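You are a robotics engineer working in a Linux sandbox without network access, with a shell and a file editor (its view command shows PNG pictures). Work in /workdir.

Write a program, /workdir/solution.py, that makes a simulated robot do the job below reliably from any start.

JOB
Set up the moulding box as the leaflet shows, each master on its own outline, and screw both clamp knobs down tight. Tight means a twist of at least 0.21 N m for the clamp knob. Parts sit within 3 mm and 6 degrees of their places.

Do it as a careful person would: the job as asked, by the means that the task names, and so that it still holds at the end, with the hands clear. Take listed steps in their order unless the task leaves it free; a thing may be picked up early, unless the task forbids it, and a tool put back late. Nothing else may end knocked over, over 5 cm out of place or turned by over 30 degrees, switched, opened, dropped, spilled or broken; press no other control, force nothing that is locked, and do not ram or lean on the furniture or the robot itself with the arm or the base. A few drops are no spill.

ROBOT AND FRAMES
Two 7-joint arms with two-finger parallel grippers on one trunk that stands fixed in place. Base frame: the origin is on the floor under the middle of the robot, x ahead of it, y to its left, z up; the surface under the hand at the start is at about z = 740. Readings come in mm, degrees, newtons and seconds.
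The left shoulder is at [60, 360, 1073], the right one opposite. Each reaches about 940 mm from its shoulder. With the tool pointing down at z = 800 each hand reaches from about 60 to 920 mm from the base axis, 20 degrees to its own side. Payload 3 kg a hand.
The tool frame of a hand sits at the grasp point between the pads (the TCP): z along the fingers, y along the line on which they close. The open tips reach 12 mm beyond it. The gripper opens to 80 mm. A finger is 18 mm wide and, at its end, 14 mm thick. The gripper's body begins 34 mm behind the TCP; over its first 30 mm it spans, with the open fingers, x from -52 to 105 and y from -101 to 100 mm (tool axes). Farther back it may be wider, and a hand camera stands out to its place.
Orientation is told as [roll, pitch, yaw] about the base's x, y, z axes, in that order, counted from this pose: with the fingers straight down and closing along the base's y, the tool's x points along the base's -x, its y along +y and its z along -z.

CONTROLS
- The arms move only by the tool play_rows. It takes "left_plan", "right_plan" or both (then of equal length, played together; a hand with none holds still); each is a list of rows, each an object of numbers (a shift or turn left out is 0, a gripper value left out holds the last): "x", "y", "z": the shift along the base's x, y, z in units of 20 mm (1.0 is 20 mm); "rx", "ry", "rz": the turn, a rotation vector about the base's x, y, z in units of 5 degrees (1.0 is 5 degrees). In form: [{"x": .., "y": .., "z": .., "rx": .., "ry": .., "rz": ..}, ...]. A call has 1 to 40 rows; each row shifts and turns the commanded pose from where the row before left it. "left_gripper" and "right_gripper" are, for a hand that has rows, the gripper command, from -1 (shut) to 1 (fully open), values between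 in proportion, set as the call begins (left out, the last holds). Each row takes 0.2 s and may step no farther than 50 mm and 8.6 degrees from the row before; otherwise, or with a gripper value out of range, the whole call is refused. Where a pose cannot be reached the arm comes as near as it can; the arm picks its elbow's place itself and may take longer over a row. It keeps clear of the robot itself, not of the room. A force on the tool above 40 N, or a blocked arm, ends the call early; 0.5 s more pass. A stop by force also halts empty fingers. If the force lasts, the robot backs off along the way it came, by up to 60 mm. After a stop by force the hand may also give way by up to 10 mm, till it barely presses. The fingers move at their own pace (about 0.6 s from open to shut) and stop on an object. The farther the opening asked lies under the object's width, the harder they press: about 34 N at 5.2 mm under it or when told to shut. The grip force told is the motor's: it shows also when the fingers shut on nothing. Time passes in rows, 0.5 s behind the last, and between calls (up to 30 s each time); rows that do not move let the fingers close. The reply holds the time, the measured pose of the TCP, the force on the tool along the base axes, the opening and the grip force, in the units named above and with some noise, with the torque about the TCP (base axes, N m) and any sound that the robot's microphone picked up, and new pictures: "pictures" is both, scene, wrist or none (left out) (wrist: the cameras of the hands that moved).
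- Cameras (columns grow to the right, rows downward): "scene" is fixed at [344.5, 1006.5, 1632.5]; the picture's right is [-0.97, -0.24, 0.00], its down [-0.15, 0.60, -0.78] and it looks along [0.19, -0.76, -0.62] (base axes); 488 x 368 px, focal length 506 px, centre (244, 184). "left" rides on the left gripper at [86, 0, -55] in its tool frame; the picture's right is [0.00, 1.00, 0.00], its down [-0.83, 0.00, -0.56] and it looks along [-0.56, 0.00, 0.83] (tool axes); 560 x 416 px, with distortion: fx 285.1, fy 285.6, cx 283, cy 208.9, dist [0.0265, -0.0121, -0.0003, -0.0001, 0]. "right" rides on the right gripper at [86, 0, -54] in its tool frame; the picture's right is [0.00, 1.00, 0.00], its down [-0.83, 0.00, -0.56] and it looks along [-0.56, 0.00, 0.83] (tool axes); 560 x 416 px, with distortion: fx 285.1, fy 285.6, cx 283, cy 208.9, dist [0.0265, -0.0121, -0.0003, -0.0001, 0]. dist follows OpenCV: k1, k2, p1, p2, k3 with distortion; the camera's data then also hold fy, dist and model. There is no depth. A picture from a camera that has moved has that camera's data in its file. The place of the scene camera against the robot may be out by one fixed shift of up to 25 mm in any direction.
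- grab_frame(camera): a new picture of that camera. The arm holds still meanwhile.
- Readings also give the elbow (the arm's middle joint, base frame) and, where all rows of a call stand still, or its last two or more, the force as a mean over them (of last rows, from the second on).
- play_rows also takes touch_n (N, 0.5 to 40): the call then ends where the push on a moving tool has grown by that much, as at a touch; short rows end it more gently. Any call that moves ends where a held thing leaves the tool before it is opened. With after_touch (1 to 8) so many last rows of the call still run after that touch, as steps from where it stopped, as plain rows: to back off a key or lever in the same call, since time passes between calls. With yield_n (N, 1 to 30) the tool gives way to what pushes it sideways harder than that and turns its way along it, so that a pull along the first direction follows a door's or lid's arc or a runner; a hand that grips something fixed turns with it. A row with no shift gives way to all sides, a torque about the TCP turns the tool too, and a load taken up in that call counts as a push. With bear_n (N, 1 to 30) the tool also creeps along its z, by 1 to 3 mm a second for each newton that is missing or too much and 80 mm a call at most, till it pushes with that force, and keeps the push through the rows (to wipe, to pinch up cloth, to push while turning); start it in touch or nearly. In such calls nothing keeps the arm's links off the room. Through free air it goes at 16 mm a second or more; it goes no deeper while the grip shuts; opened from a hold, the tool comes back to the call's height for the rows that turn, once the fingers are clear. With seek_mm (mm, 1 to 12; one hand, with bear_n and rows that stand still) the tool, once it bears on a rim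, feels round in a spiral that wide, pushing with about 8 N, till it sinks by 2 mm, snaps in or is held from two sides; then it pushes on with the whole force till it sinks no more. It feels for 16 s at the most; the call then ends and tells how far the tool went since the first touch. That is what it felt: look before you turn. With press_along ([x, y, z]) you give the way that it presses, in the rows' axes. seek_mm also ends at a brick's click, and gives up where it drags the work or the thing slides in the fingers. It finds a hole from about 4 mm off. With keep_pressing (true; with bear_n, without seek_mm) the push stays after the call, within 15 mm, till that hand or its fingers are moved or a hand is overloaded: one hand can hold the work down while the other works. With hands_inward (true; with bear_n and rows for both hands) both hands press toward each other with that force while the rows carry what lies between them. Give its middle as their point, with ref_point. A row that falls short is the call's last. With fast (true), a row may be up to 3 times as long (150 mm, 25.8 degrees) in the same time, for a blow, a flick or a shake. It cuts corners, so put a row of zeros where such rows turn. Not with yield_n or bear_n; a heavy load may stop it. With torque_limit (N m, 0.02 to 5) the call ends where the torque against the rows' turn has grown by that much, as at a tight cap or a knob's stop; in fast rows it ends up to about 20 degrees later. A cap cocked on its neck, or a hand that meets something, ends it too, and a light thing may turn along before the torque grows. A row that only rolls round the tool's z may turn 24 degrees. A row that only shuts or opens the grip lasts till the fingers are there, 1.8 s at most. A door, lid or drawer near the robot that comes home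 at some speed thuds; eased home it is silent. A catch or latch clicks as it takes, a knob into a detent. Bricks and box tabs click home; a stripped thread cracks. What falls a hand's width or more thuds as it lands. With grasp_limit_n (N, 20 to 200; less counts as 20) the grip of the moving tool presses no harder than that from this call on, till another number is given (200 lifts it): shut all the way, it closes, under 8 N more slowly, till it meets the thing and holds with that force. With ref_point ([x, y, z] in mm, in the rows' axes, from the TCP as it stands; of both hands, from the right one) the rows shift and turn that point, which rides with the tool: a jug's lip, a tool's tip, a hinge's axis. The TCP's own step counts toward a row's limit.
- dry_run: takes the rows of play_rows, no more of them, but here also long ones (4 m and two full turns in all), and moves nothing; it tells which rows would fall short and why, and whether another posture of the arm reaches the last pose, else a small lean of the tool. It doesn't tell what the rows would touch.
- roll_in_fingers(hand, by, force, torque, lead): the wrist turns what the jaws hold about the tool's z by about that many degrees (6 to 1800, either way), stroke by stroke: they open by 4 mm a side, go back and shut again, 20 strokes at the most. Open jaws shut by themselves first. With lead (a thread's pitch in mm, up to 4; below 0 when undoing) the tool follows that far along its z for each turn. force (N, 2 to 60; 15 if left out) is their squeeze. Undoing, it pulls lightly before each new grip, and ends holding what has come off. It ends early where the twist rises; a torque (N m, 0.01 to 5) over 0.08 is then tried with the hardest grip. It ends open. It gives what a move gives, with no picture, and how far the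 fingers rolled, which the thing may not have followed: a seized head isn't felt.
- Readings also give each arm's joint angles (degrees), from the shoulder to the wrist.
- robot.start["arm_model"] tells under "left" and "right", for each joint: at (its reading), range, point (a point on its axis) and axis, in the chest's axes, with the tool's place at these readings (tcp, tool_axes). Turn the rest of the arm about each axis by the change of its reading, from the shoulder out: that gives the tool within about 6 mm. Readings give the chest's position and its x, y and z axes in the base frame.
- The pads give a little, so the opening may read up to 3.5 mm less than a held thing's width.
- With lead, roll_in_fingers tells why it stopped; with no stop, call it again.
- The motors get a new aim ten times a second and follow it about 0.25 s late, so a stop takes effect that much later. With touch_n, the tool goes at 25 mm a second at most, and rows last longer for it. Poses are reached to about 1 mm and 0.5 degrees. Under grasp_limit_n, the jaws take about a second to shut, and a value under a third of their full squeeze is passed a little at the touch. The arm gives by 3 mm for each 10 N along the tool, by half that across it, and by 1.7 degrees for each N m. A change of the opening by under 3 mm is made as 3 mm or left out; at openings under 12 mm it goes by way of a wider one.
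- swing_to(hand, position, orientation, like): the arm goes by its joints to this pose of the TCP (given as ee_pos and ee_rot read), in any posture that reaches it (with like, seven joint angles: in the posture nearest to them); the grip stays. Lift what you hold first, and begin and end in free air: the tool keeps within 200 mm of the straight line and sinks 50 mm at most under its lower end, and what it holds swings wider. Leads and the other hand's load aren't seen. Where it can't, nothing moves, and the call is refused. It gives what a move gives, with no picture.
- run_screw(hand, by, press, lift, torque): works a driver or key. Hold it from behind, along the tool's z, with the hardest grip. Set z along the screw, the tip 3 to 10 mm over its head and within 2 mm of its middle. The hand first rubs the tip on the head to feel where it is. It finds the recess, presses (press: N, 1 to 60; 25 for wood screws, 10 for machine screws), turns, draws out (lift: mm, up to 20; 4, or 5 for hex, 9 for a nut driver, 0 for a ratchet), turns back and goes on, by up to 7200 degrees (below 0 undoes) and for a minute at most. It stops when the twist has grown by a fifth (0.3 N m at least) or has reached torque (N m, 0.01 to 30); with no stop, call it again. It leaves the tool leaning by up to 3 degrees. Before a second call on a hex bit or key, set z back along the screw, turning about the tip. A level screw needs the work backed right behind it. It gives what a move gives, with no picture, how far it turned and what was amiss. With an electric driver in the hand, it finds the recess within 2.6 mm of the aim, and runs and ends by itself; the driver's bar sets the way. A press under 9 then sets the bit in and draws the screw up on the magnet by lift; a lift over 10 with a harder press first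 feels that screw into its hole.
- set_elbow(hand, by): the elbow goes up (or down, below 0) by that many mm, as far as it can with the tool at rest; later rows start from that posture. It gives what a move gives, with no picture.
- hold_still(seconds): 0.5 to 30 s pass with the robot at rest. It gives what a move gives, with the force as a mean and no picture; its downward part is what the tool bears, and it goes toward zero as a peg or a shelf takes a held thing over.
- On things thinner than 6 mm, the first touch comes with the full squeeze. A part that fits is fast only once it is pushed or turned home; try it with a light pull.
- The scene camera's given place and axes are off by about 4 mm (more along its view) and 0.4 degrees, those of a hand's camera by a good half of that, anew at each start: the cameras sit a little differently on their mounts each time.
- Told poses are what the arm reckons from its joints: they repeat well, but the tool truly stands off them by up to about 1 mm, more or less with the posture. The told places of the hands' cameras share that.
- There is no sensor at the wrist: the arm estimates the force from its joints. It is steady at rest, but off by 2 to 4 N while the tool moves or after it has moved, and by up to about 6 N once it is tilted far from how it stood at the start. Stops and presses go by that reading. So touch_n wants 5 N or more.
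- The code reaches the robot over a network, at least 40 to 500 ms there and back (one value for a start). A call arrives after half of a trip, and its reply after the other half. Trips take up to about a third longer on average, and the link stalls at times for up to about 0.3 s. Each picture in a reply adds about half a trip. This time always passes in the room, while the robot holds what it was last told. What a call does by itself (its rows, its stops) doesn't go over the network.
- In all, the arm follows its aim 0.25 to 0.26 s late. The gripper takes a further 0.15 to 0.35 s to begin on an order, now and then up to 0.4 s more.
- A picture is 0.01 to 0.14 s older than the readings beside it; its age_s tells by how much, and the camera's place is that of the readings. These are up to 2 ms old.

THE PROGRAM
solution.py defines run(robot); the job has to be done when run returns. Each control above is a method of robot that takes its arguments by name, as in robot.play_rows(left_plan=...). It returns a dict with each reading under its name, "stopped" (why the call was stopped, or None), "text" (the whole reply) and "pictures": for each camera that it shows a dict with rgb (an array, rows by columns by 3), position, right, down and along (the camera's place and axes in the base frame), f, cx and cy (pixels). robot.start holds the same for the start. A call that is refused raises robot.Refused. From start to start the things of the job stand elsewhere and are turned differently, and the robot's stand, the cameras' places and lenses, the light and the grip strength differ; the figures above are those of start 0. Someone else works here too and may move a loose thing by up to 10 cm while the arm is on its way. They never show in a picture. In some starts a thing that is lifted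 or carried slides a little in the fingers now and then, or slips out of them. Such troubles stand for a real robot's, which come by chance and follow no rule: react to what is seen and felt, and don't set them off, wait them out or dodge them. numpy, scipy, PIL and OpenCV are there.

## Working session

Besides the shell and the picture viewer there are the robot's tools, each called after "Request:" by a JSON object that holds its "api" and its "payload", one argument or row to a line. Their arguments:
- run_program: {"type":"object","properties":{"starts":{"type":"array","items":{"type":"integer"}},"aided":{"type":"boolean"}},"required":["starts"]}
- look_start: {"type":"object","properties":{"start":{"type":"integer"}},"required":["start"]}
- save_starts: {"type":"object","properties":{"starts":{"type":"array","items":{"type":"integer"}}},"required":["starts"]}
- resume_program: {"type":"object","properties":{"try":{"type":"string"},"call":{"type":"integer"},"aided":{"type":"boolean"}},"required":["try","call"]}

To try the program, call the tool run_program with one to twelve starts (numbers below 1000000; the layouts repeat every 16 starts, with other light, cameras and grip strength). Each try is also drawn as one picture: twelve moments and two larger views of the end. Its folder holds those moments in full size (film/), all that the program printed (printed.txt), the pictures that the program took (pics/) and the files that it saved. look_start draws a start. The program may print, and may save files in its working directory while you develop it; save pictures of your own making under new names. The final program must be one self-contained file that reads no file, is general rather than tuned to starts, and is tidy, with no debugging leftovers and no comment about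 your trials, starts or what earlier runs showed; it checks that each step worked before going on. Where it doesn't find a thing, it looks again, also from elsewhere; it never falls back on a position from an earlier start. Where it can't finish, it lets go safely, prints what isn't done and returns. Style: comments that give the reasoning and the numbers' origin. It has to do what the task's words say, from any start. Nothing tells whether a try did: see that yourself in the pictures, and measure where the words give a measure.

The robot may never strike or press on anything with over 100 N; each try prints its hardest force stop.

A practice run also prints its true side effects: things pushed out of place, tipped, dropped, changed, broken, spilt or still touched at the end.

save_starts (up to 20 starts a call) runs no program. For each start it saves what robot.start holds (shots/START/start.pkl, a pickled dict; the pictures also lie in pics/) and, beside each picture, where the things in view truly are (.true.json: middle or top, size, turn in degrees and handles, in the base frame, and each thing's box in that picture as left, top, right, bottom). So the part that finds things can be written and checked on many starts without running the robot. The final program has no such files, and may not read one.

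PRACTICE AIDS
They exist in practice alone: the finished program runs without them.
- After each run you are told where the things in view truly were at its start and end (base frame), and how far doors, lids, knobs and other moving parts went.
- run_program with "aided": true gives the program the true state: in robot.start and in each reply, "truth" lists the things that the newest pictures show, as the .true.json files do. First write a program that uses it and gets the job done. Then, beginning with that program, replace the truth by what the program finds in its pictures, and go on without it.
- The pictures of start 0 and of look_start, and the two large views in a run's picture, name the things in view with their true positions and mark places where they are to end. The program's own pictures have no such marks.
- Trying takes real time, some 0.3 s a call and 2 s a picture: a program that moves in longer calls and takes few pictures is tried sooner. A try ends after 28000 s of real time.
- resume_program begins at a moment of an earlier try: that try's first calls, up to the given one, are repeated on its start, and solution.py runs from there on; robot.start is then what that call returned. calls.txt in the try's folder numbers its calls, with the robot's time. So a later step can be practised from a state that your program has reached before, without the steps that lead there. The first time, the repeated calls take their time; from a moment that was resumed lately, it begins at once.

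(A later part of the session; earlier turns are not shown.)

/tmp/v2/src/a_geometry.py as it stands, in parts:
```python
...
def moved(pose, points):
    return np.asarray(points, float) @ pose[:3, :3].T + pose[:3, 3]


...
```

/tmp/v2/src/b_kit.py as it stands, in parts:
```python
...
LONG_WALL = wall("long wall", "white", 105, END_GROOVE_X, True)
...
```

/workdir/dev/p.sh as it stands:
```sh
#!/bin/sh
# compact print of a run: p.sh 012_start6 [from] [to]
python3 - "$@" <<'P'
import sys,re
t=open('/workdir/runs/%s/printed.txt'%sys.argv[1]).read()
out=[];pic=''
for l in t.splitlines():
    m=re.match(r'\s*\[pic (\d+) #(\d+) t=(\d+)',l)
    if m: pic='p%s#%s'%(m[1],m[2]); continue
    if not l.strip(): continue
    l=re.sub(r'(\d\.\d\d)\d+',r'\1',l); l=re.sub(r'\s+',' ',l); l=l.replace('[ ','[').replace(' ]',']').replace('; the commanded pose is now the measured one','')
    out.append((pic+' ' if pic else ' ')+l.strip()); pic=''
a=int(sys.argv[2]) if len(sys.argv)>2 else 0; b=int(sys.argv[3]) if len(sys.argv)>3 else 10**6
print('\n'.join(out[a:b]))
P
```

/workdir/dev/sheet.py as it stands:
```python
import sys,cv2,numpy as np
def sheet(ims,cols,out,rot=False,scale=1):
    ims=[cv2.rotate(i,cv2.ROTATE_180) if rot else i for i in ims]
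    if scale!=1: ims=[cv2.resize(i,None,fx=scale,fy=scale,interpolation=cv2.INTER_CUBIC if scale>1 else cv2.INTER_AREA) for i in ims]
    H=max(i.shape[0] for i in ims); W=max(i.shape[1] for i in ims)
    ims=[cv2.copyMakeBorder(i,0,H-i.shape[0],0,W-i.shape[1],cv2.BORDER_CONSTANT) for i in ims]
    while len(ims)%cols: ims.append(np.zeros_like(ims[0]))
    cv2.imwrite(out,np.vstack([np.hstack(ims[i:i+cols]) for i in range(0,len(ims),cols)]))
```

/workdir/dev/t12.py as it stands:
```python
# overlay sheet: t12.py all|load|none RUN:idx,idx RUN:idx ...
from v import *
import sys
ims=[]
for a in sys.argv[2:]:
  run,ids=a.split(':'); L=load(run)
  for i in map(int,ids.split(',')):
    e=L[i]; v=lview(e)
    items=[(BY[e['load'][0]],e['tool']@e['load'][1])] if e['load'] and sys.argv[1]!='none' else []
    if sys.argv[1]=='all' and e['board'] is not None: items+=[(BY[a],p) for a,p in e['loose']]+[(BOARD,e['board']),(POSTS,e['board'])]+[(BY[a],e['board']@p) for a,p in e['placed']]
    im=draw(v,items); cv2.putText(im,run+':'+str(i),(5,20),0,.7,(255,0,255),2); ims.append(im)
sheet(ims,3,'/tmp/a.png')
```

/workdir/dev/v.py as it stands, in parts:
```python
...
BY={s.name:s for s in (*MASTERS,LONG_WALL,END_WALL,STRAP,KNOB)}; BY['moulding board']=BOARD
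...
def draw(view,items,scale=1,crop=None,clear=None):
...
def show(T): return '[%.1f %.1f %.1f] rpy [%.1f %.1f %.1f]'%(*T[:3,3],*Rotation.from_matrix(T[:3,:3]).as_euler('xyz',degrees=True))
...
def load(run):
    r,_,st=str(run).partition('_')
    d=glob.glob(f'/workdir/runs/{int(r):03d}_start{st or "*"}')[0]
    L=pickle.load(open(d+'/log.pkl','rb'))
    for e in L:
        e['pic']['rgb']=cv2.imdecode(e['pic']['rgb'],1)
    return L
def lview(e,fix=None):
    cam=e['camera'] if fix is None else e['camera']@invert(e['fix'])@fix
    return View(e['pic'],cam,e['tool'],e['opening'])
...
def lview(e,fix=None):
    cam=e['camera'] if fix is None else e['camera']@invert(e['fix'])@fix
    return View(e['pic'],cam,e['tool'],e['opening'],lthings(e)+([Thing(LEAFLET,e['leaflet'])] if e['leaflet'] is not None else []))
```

```bash
cd /workdir; for s in 96 97 98 99 104 109 111; do echo == $s; dev/p.sh 013_start$s | grep -E "Trouble|SEEK|detour|examined|rolled" | cut -c1-110 | awk '/rolled/{printf "%s ", $0=substr($0,index($0,"rolled")+7,6); next} {print}'; echo; done; dev/p.sh 013_start100 | cut -c1-130 | sed -n '17,130p'
```

```text
== 96
 examined long wall [596.3 -511.3 908.1] tilt 66 -3 [0.33 0.3 2957.68]
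 examined long wall [929.2 -119.9 862.2] tilt 100 25 [0.28 0.19 1858.02]
 examined long wall [633.1 -112.5 776.] tilt 159 70 [0.27 0.09 1855.07]
 Trouble: the long wall is not to be found.
 examined long wall [797.5 219.6 762.] tilt 0 85 [0.96 0.95 1960.31]
 SEEK [-1.49 1.58 -0.08] stopped in row 5 (left hand): it sank and bears again, or is held from two sides
 Trouble: the clamp strap slipped out of the fingers.
 examined clamp strap [713.1 -215.1 745.] tilt 0 -152 [0.91 0.91 914.57]
 detour clamp strap 13.7 direct inf
 SEEK [-1.49 -0.64 -0.08] stopped in row 5 (right hand): it sank and bears again, or is held from two sides
1090.0 900.0  184.0   detour clamp knob 25.3 direct inf
1040.0 910.0  224.0  
== 97
 SEEK [-1.82 1.2 -0.74] stopped in row 5 (right hand): it sank and bears again, or is held from two sides
 SEEK [-2.43 0.08 0.78] stopped in row 5 (left hand): it sank and bears again, or is held from two sides
 SEEK [-1.18 0.09 -0.06] stopped in row 5 (left hand): it sank and bears again, or is held from two sides
1050.0 900.0  209.0   SEEK [-0.97 0.58 1.24] stopped in row 5 (right hand): it sank and bears again, or is held from two sides
1090.0 900.0  184.0  
== 98
 Trouble: the board is not to be seen.
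 Trouble: the board is not to be seen.
 Trouble: the long wall slipped out of the fingers.
 examined long wall [708.4 418.7 762.] tilt 0 88 [0.98 0.98 1998.51]
 SEEK [-2.5 -0.1 0.81] stopped in row 5 (left hand): it sank and bears again, or is held from two sides
 SEEK [2.51 1.73 -0.26] stopped in row 5 (left hand): it sank and bears again, or is held from two sides
1040.0 900.0  234.0  1080.0 900.0  184.0  
== 99
 SEEK [-2.06 0.23 -0.52] stopped in row 5 (left hand): it sank and bears again, or is held from two sides
1010.0 900.0  260.0   SEEK [0.93 -0.66 -1.95] None
1040.0 900.0  234.0  
== 104
 SEEK [0.49 1.45 -0.11] stopped in row 5 (right hand): it sank and bears again, or is held from two sides
1090.0 900.0  184.0  1040.0 900.0  234.0  
== 109
 SEEK [-1.63 1.39 0.69] stopped in row 5 (right hand): it sank and bears again, or is held from two sides
 SEEK [-1.39 -0.1 -0.35] stopped in row 5 (left hand): it sank and bears again, or is held from two sides
 SEEK [-0.94 0.27 1.75] stopped in row 5 (right hand): it sank and bears again, or is held from two sides
1090.0 900.0  184.0  1060.0 890.0  208.0  
== 111
 SEEK [-0.92 0.77 1.81] stopped in row 5 (right hand): it sank and bears again, or is held from two sides
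 detour heart master 19.9 direct inf
 Trouble: the long wall slipped out of the fingers.
 examined long wall [660.1 422.6 762.] tilt 0 81 [0.96 0.96 1959.68]
1120.0 900.0  135.0  1150.0 900.0  107.0  
p10#33 take frog master left cost 12.5 lean 10 [1.5 -1.2 -0.2] [0. -0. 0.4] [0.85 0.85 380.98]
 width 37.9 for 38.5 27.1 [0.3 0.1 0.4]
p11#40 firm [-1.3 -0.2 -0.1] [-0.6 0.6 4.4] [0.81 0.81 281.28] 37.3
 slid [-1.3 -0.2 -0.1] [-0.8 1.2 4.6] [0.79 0.79 284.93] 37.3
 board [-0.19 0.08 0.45] [-0. -0. 0.03] [0.83 0.7 3047.28]
p12#43 firm [-1.3 -0.2 -0.2] [-0.6 0.5 4.3] [0.82 0.82 280.16] 37.3
 slid [-1.6 -0.2 0.] [-0.7 0.2 4.] [0.82 0.82 281.25] 37.3
 board [0.17 0.12 0.23] [-0. -0. 0.08] [0.75 0.67 3038.75]
 off aim [0.29 -0.2 0.22] [-0.04 0.2 -0.26]
 stopped [0.59 0.3 -1.18] [-0.5, 0.7, 6.8] [0.0, -0.22, -0.25]
p13#49 board [-0.05 -0.15 -0.01] [-0. -0. -0.01] [0.78 0.68 3739.06]
 placed frog master [-0.08 -0.24 -0.5] [0.2 -0. 0.1] [0.93 0.92 380.24]
p14#53 take butterfly master right cost 14.1 lean 10 [0.3 0.5 0.2] [-0. -0. 0.4] [0.81 0.81 395.32]
 width 42.2 for 42.7 27.3 [-0.1 -1.4 -0.6]
p15#60 firm [0.2 -0.1 0.2] [0.3 0.2 -0.] [0.8 0.8 297.71] 42.4
 slid [0.4 -0.1 0.] [0.3 0.9 0.] [0.81 0.81 294.23] 42.4
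 board [-1.39 1.06 -0.56] [0. -0. 0.] [0.79 0.68 3239.27]
p16#62 firm [0.2 -0.1 0.1] [0.1 0.2 0.4] [0.81 0.81 295.96] 42.4
 slid [0.5 -0.1 -0.2] [0.1 0.8 0.2] [0.82 0.82 294.47] 42.4
 board [0.3 -0.06 0.15] [0. -0. -0.06] [0.62 0.56 2960.21]
 off aim [0.25 -0.73 -0.06] [0.11 0.12 0.26]
 stopped [0.35 0.07 -0.36] [0.7, 0.2, 0.5] [-0.02, 0.08, 0.12]
p17#68 board [-0.19 -0.07 -0.09] [0. -0. 0.02] [0.69 0.61 3346.86]
 placed butterfly master [-0.7 0.38 0.84] [-0.1 -0.4 0.6] [0.87 0.87 396.53]
 detour heart master 15.1 direct 38.0
p18#71 take heart master right cost 15.1 lean 0 [0.3 -0. 0.5] [0. -0. 0.7] [0.91 0.91 371.82]
 width 34.7 for 35.4 26.9 [0.9 0.8 0.9]
p19#77 firm [-0.3 -0.5 0.3] [0. 0.2 -0.1] [0.9 0.9 258.42] 34.7
 slid [-0.4 -0.5 0.4] [-0. -0.1 -0.2] [0.9 0.9 262.03] 34.7
 set down heart master [624.1 -142.3 748.9] [0.1 -0.3 0.1] tilt 0
p20#86 take heart master left cost 7.5 lean 0 [-0.2 -1.1 0.9] [-0. -0.1 -0.8] [0.91 0.89 406.57]
 width 37.0 for 37.7 27.2 [0.4 0.4 1.1]
p21#93 firm [0.2 -0.2 0.1] [0.2 0.4 -0.1] [0.88 0.82 295.35] 37.0
 slid [0.4 -0.2 -0.1] [0.2 0.8 -0.2] [0.89 0.82 293.55] 37.0
 board [1.19 -1.08 -0.19] [-0. -0. -0.04] [0.86 0.69 2828.22]
p22#95 firm [0.3 -0.2 -0.1] [0.3 0.6 -0.2] [0.92 0.9 297.46] 37.0
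 slid [0.5 -0.2 -0.3] [0.3 1. -0.3] [0.91 0.89 291.04] 37.0
 board [0.06 -0.15 0.3] [0. -0. 0.06] [0.8 0.67 3248.75]
 off aim [0.45 1.03 -0.42] [0.34 0.17 0.13]
 stopped [0.35 0.53 0.78] [0.8, 0.3, -0.1] [-0.1, -0.04, -0.23]
p23#101 board [0.11 0.01 0.4] [0. -0. -0.03] [0.77 0.65 3821.4]
 placed heart master [-0.03 0.86 0.88] [0. -0.3 -0.7] [0.94 0.88 386.67]
p24#104 take long wall left cost 2.5 lean 0 [0.2 -0.1 0.1] [0.1 -0.1 -0.] [0.96 0.93 812.09]
 width 9.9 for 10.0 26.7 [-0. 1.3 0.3]
p25#110 firm [0.5 -0.7 2.2] [-0.3 -0.6 -0.] [0.75 0.63 608.23] 9.9
 slid [0.7 -0.8 4.2] [-0.5 0.5 0.1] [0.82 0.7 622.23] 9.9
 board [-0.03 0.4 -0.65] [-0. -0. -0.03] [0.93 0.76 2230.81]
p26#112 firm [0.6 -0.6 2.3] [-0.5 -0.5 -0.] [0.73 0.63 608.36] 9.9
 slid [0.7 -0.8 4.2] [-0.5 0.5 0.1] [0.8 0.69 624.05] 9.9
 board [0.23 -0.07 0.57] [-0. -0. 0.09] [0.77 0.65 2589.78]
 off aim [0.49 -0.02 0.68] [0.05 -0.06 -0.4]
 stopped [-0.11 0.38 1.68] [0.8, 0.3, 0.9] [-0.06, -0.03, -0.24]
p27#118 board [-0.71 0.22 0.37] [0. -0. -0.12] [0.84 0.7 3236.17]
 placed long wall [-0.06 0.96 2.19] [1.6 -0. 0.] [0.95 0.94 823.76]
p28#121 take long wall left cost 4.5 lean 0 [-0.3 0.3 0.3] [-0.2 0.1 0.1] [0.96 0.96 810.47]
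 width 9.9 for 10.0 27.1 [-0. 0.2 0.2]
p29#128 firm [-0.4 -0.4 0.4] [0.4 0.3 -0.1] [0.79 0.56 618.09] 9.9
 slid [-0.6 -0.8 4.7] [-0.2 0.6 -0.] [0.79 0.6 623.6] 9.9
 board [-0.12 -0.06 0.34] [0. -0. 0.14] [0.72 0.56 1838.34]
p30#131 firm [-0.4 -0.4 0.4] [0.3 0.3 -0.1] [0.81 0.53 617.12] 9.9
 slid [-0.6 -0.8 4.6] [-0.3 0.6 -0.] [0.81 0.59 624.07] 9.9
 board [1.17 0.72 2.67] [0. 0. 1.18] [0.59 0.52 2366.08]
 off aim [0.05 0.63 -0.08] [0.01 0.13 0.22]
 stopped [0.95 0.73 1.52] [0.4, -0.2, 0.5] [0.08, -0.1, 0.0]
p31#137 board [0.06 0.76 0.34] [0. 0. -0.17] [0.45 0.4 3278.45]
 Trouble: the board is no longer where it was.
p34#145 find board [722.2 139.8 740.] -86.4 [0.72 0.64 7600.79]
p35#148 take end wall left cost 4.2 lean 0 [-0.2 -3.6 -2.1] [-0. -0. 0.4] [0.92 0.92 543.88]
 width 9.9 for 10.0 26.8 [0.1 0.7 -0.5]
p36#154 firm [2. -0. -2.2] [-0.9 0.5 -0.] [0.8 0.8 612.93] 9.9
 slid [3.6 -0.3 -2.5] [-0.1 0.1 -0.1] [0.95 0.91 644.14] 9.9
 board [0.06 0.18 0.33] [0. 0. 0.02] [0.56 0.5 2373.18]
p37#156 firm [0. 0. -0.] [-0. 0. -0.] [0.95 0.95 645.81] 9.9
 slid [0. 0. -0.] [-0. 0. -0.] [0.95 0.95 645.84] 9.9
 board [0.08 0.01 0.15] [-0. 0. 0.09] [0.52 0.46 2516.97]
 Trouble: the board is no longer where it was.
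p40#163 find board [722.4 139.8 740.] -86.3 [0.74 0.66 4810.82]
p41#165 firm [-0.1 -0. 0.1] [0. -0.1 0.] [0.93 0.82 643.21] 9.9
 slid [-0.1 -0. 0.1] [0. -0.1 -0.] [0.93 0.82 643.14] 9.9
 set down end wall [564.4 157.8 762.5] [0.6 -0.3 0.4] tilt 0
p42#172 take end wall left cost 3.8 lean 0 [-0.2 -0.6 -0.3] [-0. 0. 0.3] [0.83 0.8 481.93]
 width 9.4 for 10.0 27.1 [-0.1 0.1 -0.8]
p43#179 firm [0.7 -0.2 -0.2] [-0.1 0.2 -0.2] [0.91 0.91 293.16] 9.4
 slid [0.8 -0.2 -0.4] [-0.2 0.5 -0.2] [0.92 0.92 296.98] 9.4
 board [0.02 0.3 0.56] [-0. 0. 0.02] [0.55 0.48 2903.84]
p44#181 firm [0.6 -0.2 -0.2] [-0.2 0.1 -0.2] [0.89 0.89 295.79] 9.4
 slid [0.8 -0.2 -0.5] [-0.2 0.3 -0.3] [0.89 0.89 297.73] 9.4
 board [0.19 -0.22 -0.18] [-0. 0. -0.01] [0.62 0.55 2206.53]
 off aim [-0.04 -0.8 -0.46] [0. -0.1 -0.19]
 stopped [0.86 -0.2 19.64] [-0.2, -1.0, 0.5] [0.3, -0.14, -0.12]
 SEEK [-8.04 -1.4 9.94] stopped in row 5 (left hand): it sank and bears again, or is held from two sides
 SEEK [-9.04 -0.6 9.94] None
p45#189 firm [0.1 -0.1 -0.5] [-0.1 -0.7 -0.6] [0.93 0.93 292.69] 9.4
 slid [0.3 -0. -1.1] [-0.1 -1.6 -0.6] [0.93 0.93 297.96] 9.4
 board [-0.38 0.48 0.12] [0. 0. 0.33] [0.64 0.58 2928.8]
p46#191 firm [0.1 -0.1 -0.5] [-0.2 -0.7 -0.5] [0.9 0.9 292.51] 9.4
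 slid [0.4 -0. -1.3] [-0.2 -1.8 -0.6] [0.9 0.9 294.97] 9.4
 board [0.2 0.04 -0.12] [0. 0. -0.1] [0.72 0.65 2280.93]
 off aim [0.13 0.37 -0.78] [0.16 -0.03 0.28]
 stopped [1.13 -0.13 19.52] [1.2, 0.8, 1.7] [-0.11, -0.1, -0.05]
 SEEK [9.93 -0.93 18.52] None
 SEEK [5.03 3.57 16.82] None
 Trouble: the end wall does not go in.
p47#198 firm [-0.7 -0.2 -0.8] [0.2 -0.5 -0.5] [0.9 0.89 290.19] 9.4
 slid [-0.6 -0.2 -1.8] [0.4 -4.4 -0.4] [0.93 0.92 285.38] 9.4
 set down end wall [683.4 427. 764.9] [-0.6 -1. 2.9] tilt 0
p48#205 take end wall left cost 3.8 lean 0 [-3.8 -0.2 0.2] [0. -0. -0.7] [0.92 0.92 477.5]
 width 9.4 for 10.0 26.7 [0.6 0.4 1.4]
p49#211 firm [-0.3 -0.4 -0.] [0.4 0.1 -0.1] [0.9 0.9 300.7] 9.4
 slid [-0.4 -0.4 0.1] [0.4 0.4 -0.1] [0.9 0.9 301.16] 9.4
 board [0.82 1.83 -0.04] [-0. 0. -0.41] [0.39 0.36 2895.37]
 Trouble: the board is no longer where it was.
p52#218 find board [722.8 142.2 740.] -86.6 [0.57 0.5 6317.81]
p53#220 firm [0.8 -0.2 0.9] [-0.1 0.9 -0.2] [0.91 0.91 309.15] 9.4
```

```bash
cd /workdir/dev; python3 t12.py all 13_100:25,26,27,29,30,31,32,33,34
```

```text
(no output)
```

View /tmp/a.png

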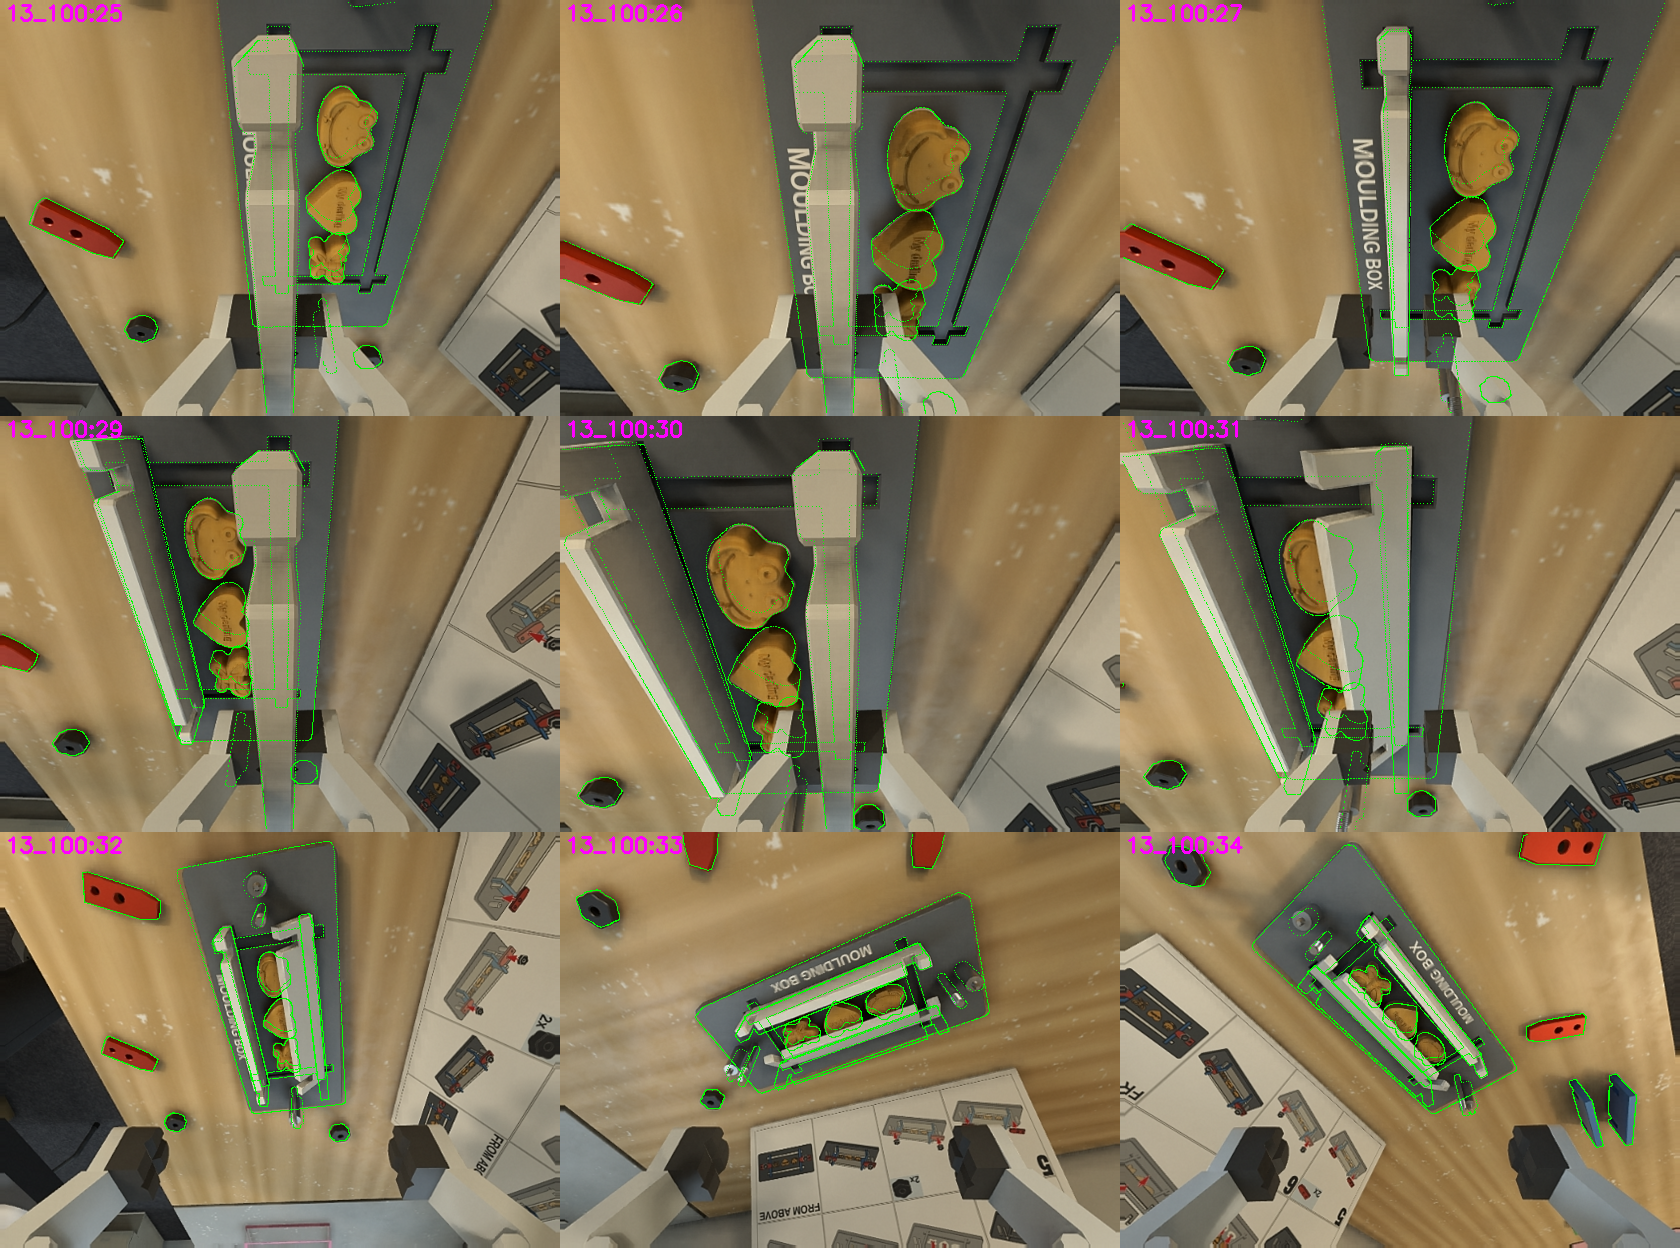

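```bash
cd /workdir/dev; cat > tt.py <<'P'
# truth in a log: tt.py RUN name i j ...
from v import *
L=load(sys.argv[1])
for i in map(int,sys.argv[3:]):
    e=L[i]; print(i,e['by'],'tool',e['tool'][:3,3].round(1),'board',show(e['board']) if e['board'] is not None else None, e['load'] and moved(e['tool']@e['load'][1],BY[e['load'][0]].middle).round(1))
    for t in e['truth'] or []:
        if any(k in t['name'] for k in sys.argv[2].split(',')): print('    ',t['name'],t['centre'],t['yaw'],t.get('tilt',0),t['foot_top_z'])
P
python3 tt.py 13_100 "long,board" 24 25 26 27 28 29 30 31; python3 - <<'P'
from v import *
L=load('13_100'); ims=[]
for i in (25,29):
    e=L[i]; v=lview(e); P=e['tool']@e['load'][1]
    ims.append(draw(v,[],3)[:900,600:1100]); ims.append(draw(v,[(LONG_WALL,P)],3)[:900,600:1100])
sheet(ims,4,'/tmp/a.png')
P
```

```text
24 take tool [691.1 455.8 830.8] board [722.6 139.8 740.7] rpy [0.0 -0.0 -86.2] None
     moulding board [722.0, 141.0, 782.0] -86.0 0 [740.0, 824.0]
     long wall [689.0, 432.0, 762.0] -91.0 0 [740.0, 784.0]
     long wall [798.0, 467.0, 762.0] -111.0 0 [740.0, 784.0]
25 lower_into tool [682.5 163.7 885.2] board [722.6 139.8 740.7] rpy [0.0 -0.0 -86.2] [684.2 137.5 870.8]
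     moulding board [722.0, 141.0, 782.0] -86.0 0 [740.0, 824.0]
     long wall [683.0, 139.0, 871.0] -86.0 0 [849.0, 893.0]
     long wall [798.0, 467.0, 762.0] -111.0 0 [740.0, 784.0]
26 lower_into tool [683.1 162.5 834.9] board [722.5 140.2 740.0] rpy [0.0 -0.0 -86.3] [684.8 136.4 820.3]
     moulding board [722.0, 141.0, 782.0] -86.0 0 [740.0, 824.0]
     long wall [684.0, 139.0, 820.0] -86.0 1 [797.0, 843.0]
     long wall [798.0, 467.0, 762.0] -111.0 0 [740.0, 784.0]
27 put_in tool [682.7 163.8 849.8] board [722.8 140.1 740.6] rpy [0.0 -0.0 -86.2] None
     moulding board [722.0, 141.0, 782.0] -86.0 0 [740.0, 824.0]
     long wall [683.0, 140.0, 779.0] -86.0 1 [754.0, 803.0]
     long wall [798.0, 467.0, 762.0] -111.0 0 [740.0, 784.0]
28 take tool [790.5 441.7 831.1] board [722.1 140.3 741.0] rpy [0.0 -0.0 -86.3] None
     moulding board [722.0, 141.0, 782.0] -86.0 0 [740.0, 824.0]
     long wall [683.0, 140.0, 779.0] -86.0 1 [754.0, 803.0]
     long wall [798.0, 467.0, 762.0] -111.0 0 [740.0, 784.0]
29 lower_into tool [760.5 166.5 886.3] board [722.1 140.3 741.0] rpy [0.0 -0.0 -86.3] [762.1 141.8 872.1]
     moulding board [722.0, 141.0, 782.0] -86.0 0 [740.0, 824.0]
     long wall [683.0, 140.0, 779.0] -86.0 1 [754.0, 803.0]
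     long wall [761.0, 143.0, 871.0] 94.0 1 [849.0, 893.0]
30 lower_into tool [759.9 167.3 833.8] board [721.9 140.3 741.3] rpy [0.0 -0.0 -86.2] [761.4 142.4 819.8]
     moulding board [722.0, 141.0, 782.0] -86.0 0 [740.0, 824.0]
     long wall [683.0, 140.0, 779.0] -86.0 1 [754.0, 803.0]
     long wall [761.0, 143.0, 819.0] 93.0 0 [796.0, 842.0]
31 put_in tool [760.7 170.7 850.8] board [723.1 141.0 744.0] rpy [0.0 -0.0 -85.0] None
     moulding board [722.0, 141.0, 782.0] -86.0 0 [740.0, 824.0]
     long wall [683.0, 140.0, 779.0] -86.0 1 [754.0, 803.0]
     long wall [748.0, 144.0, 774.0] 94.0 50 [753.0, 795.0]
```

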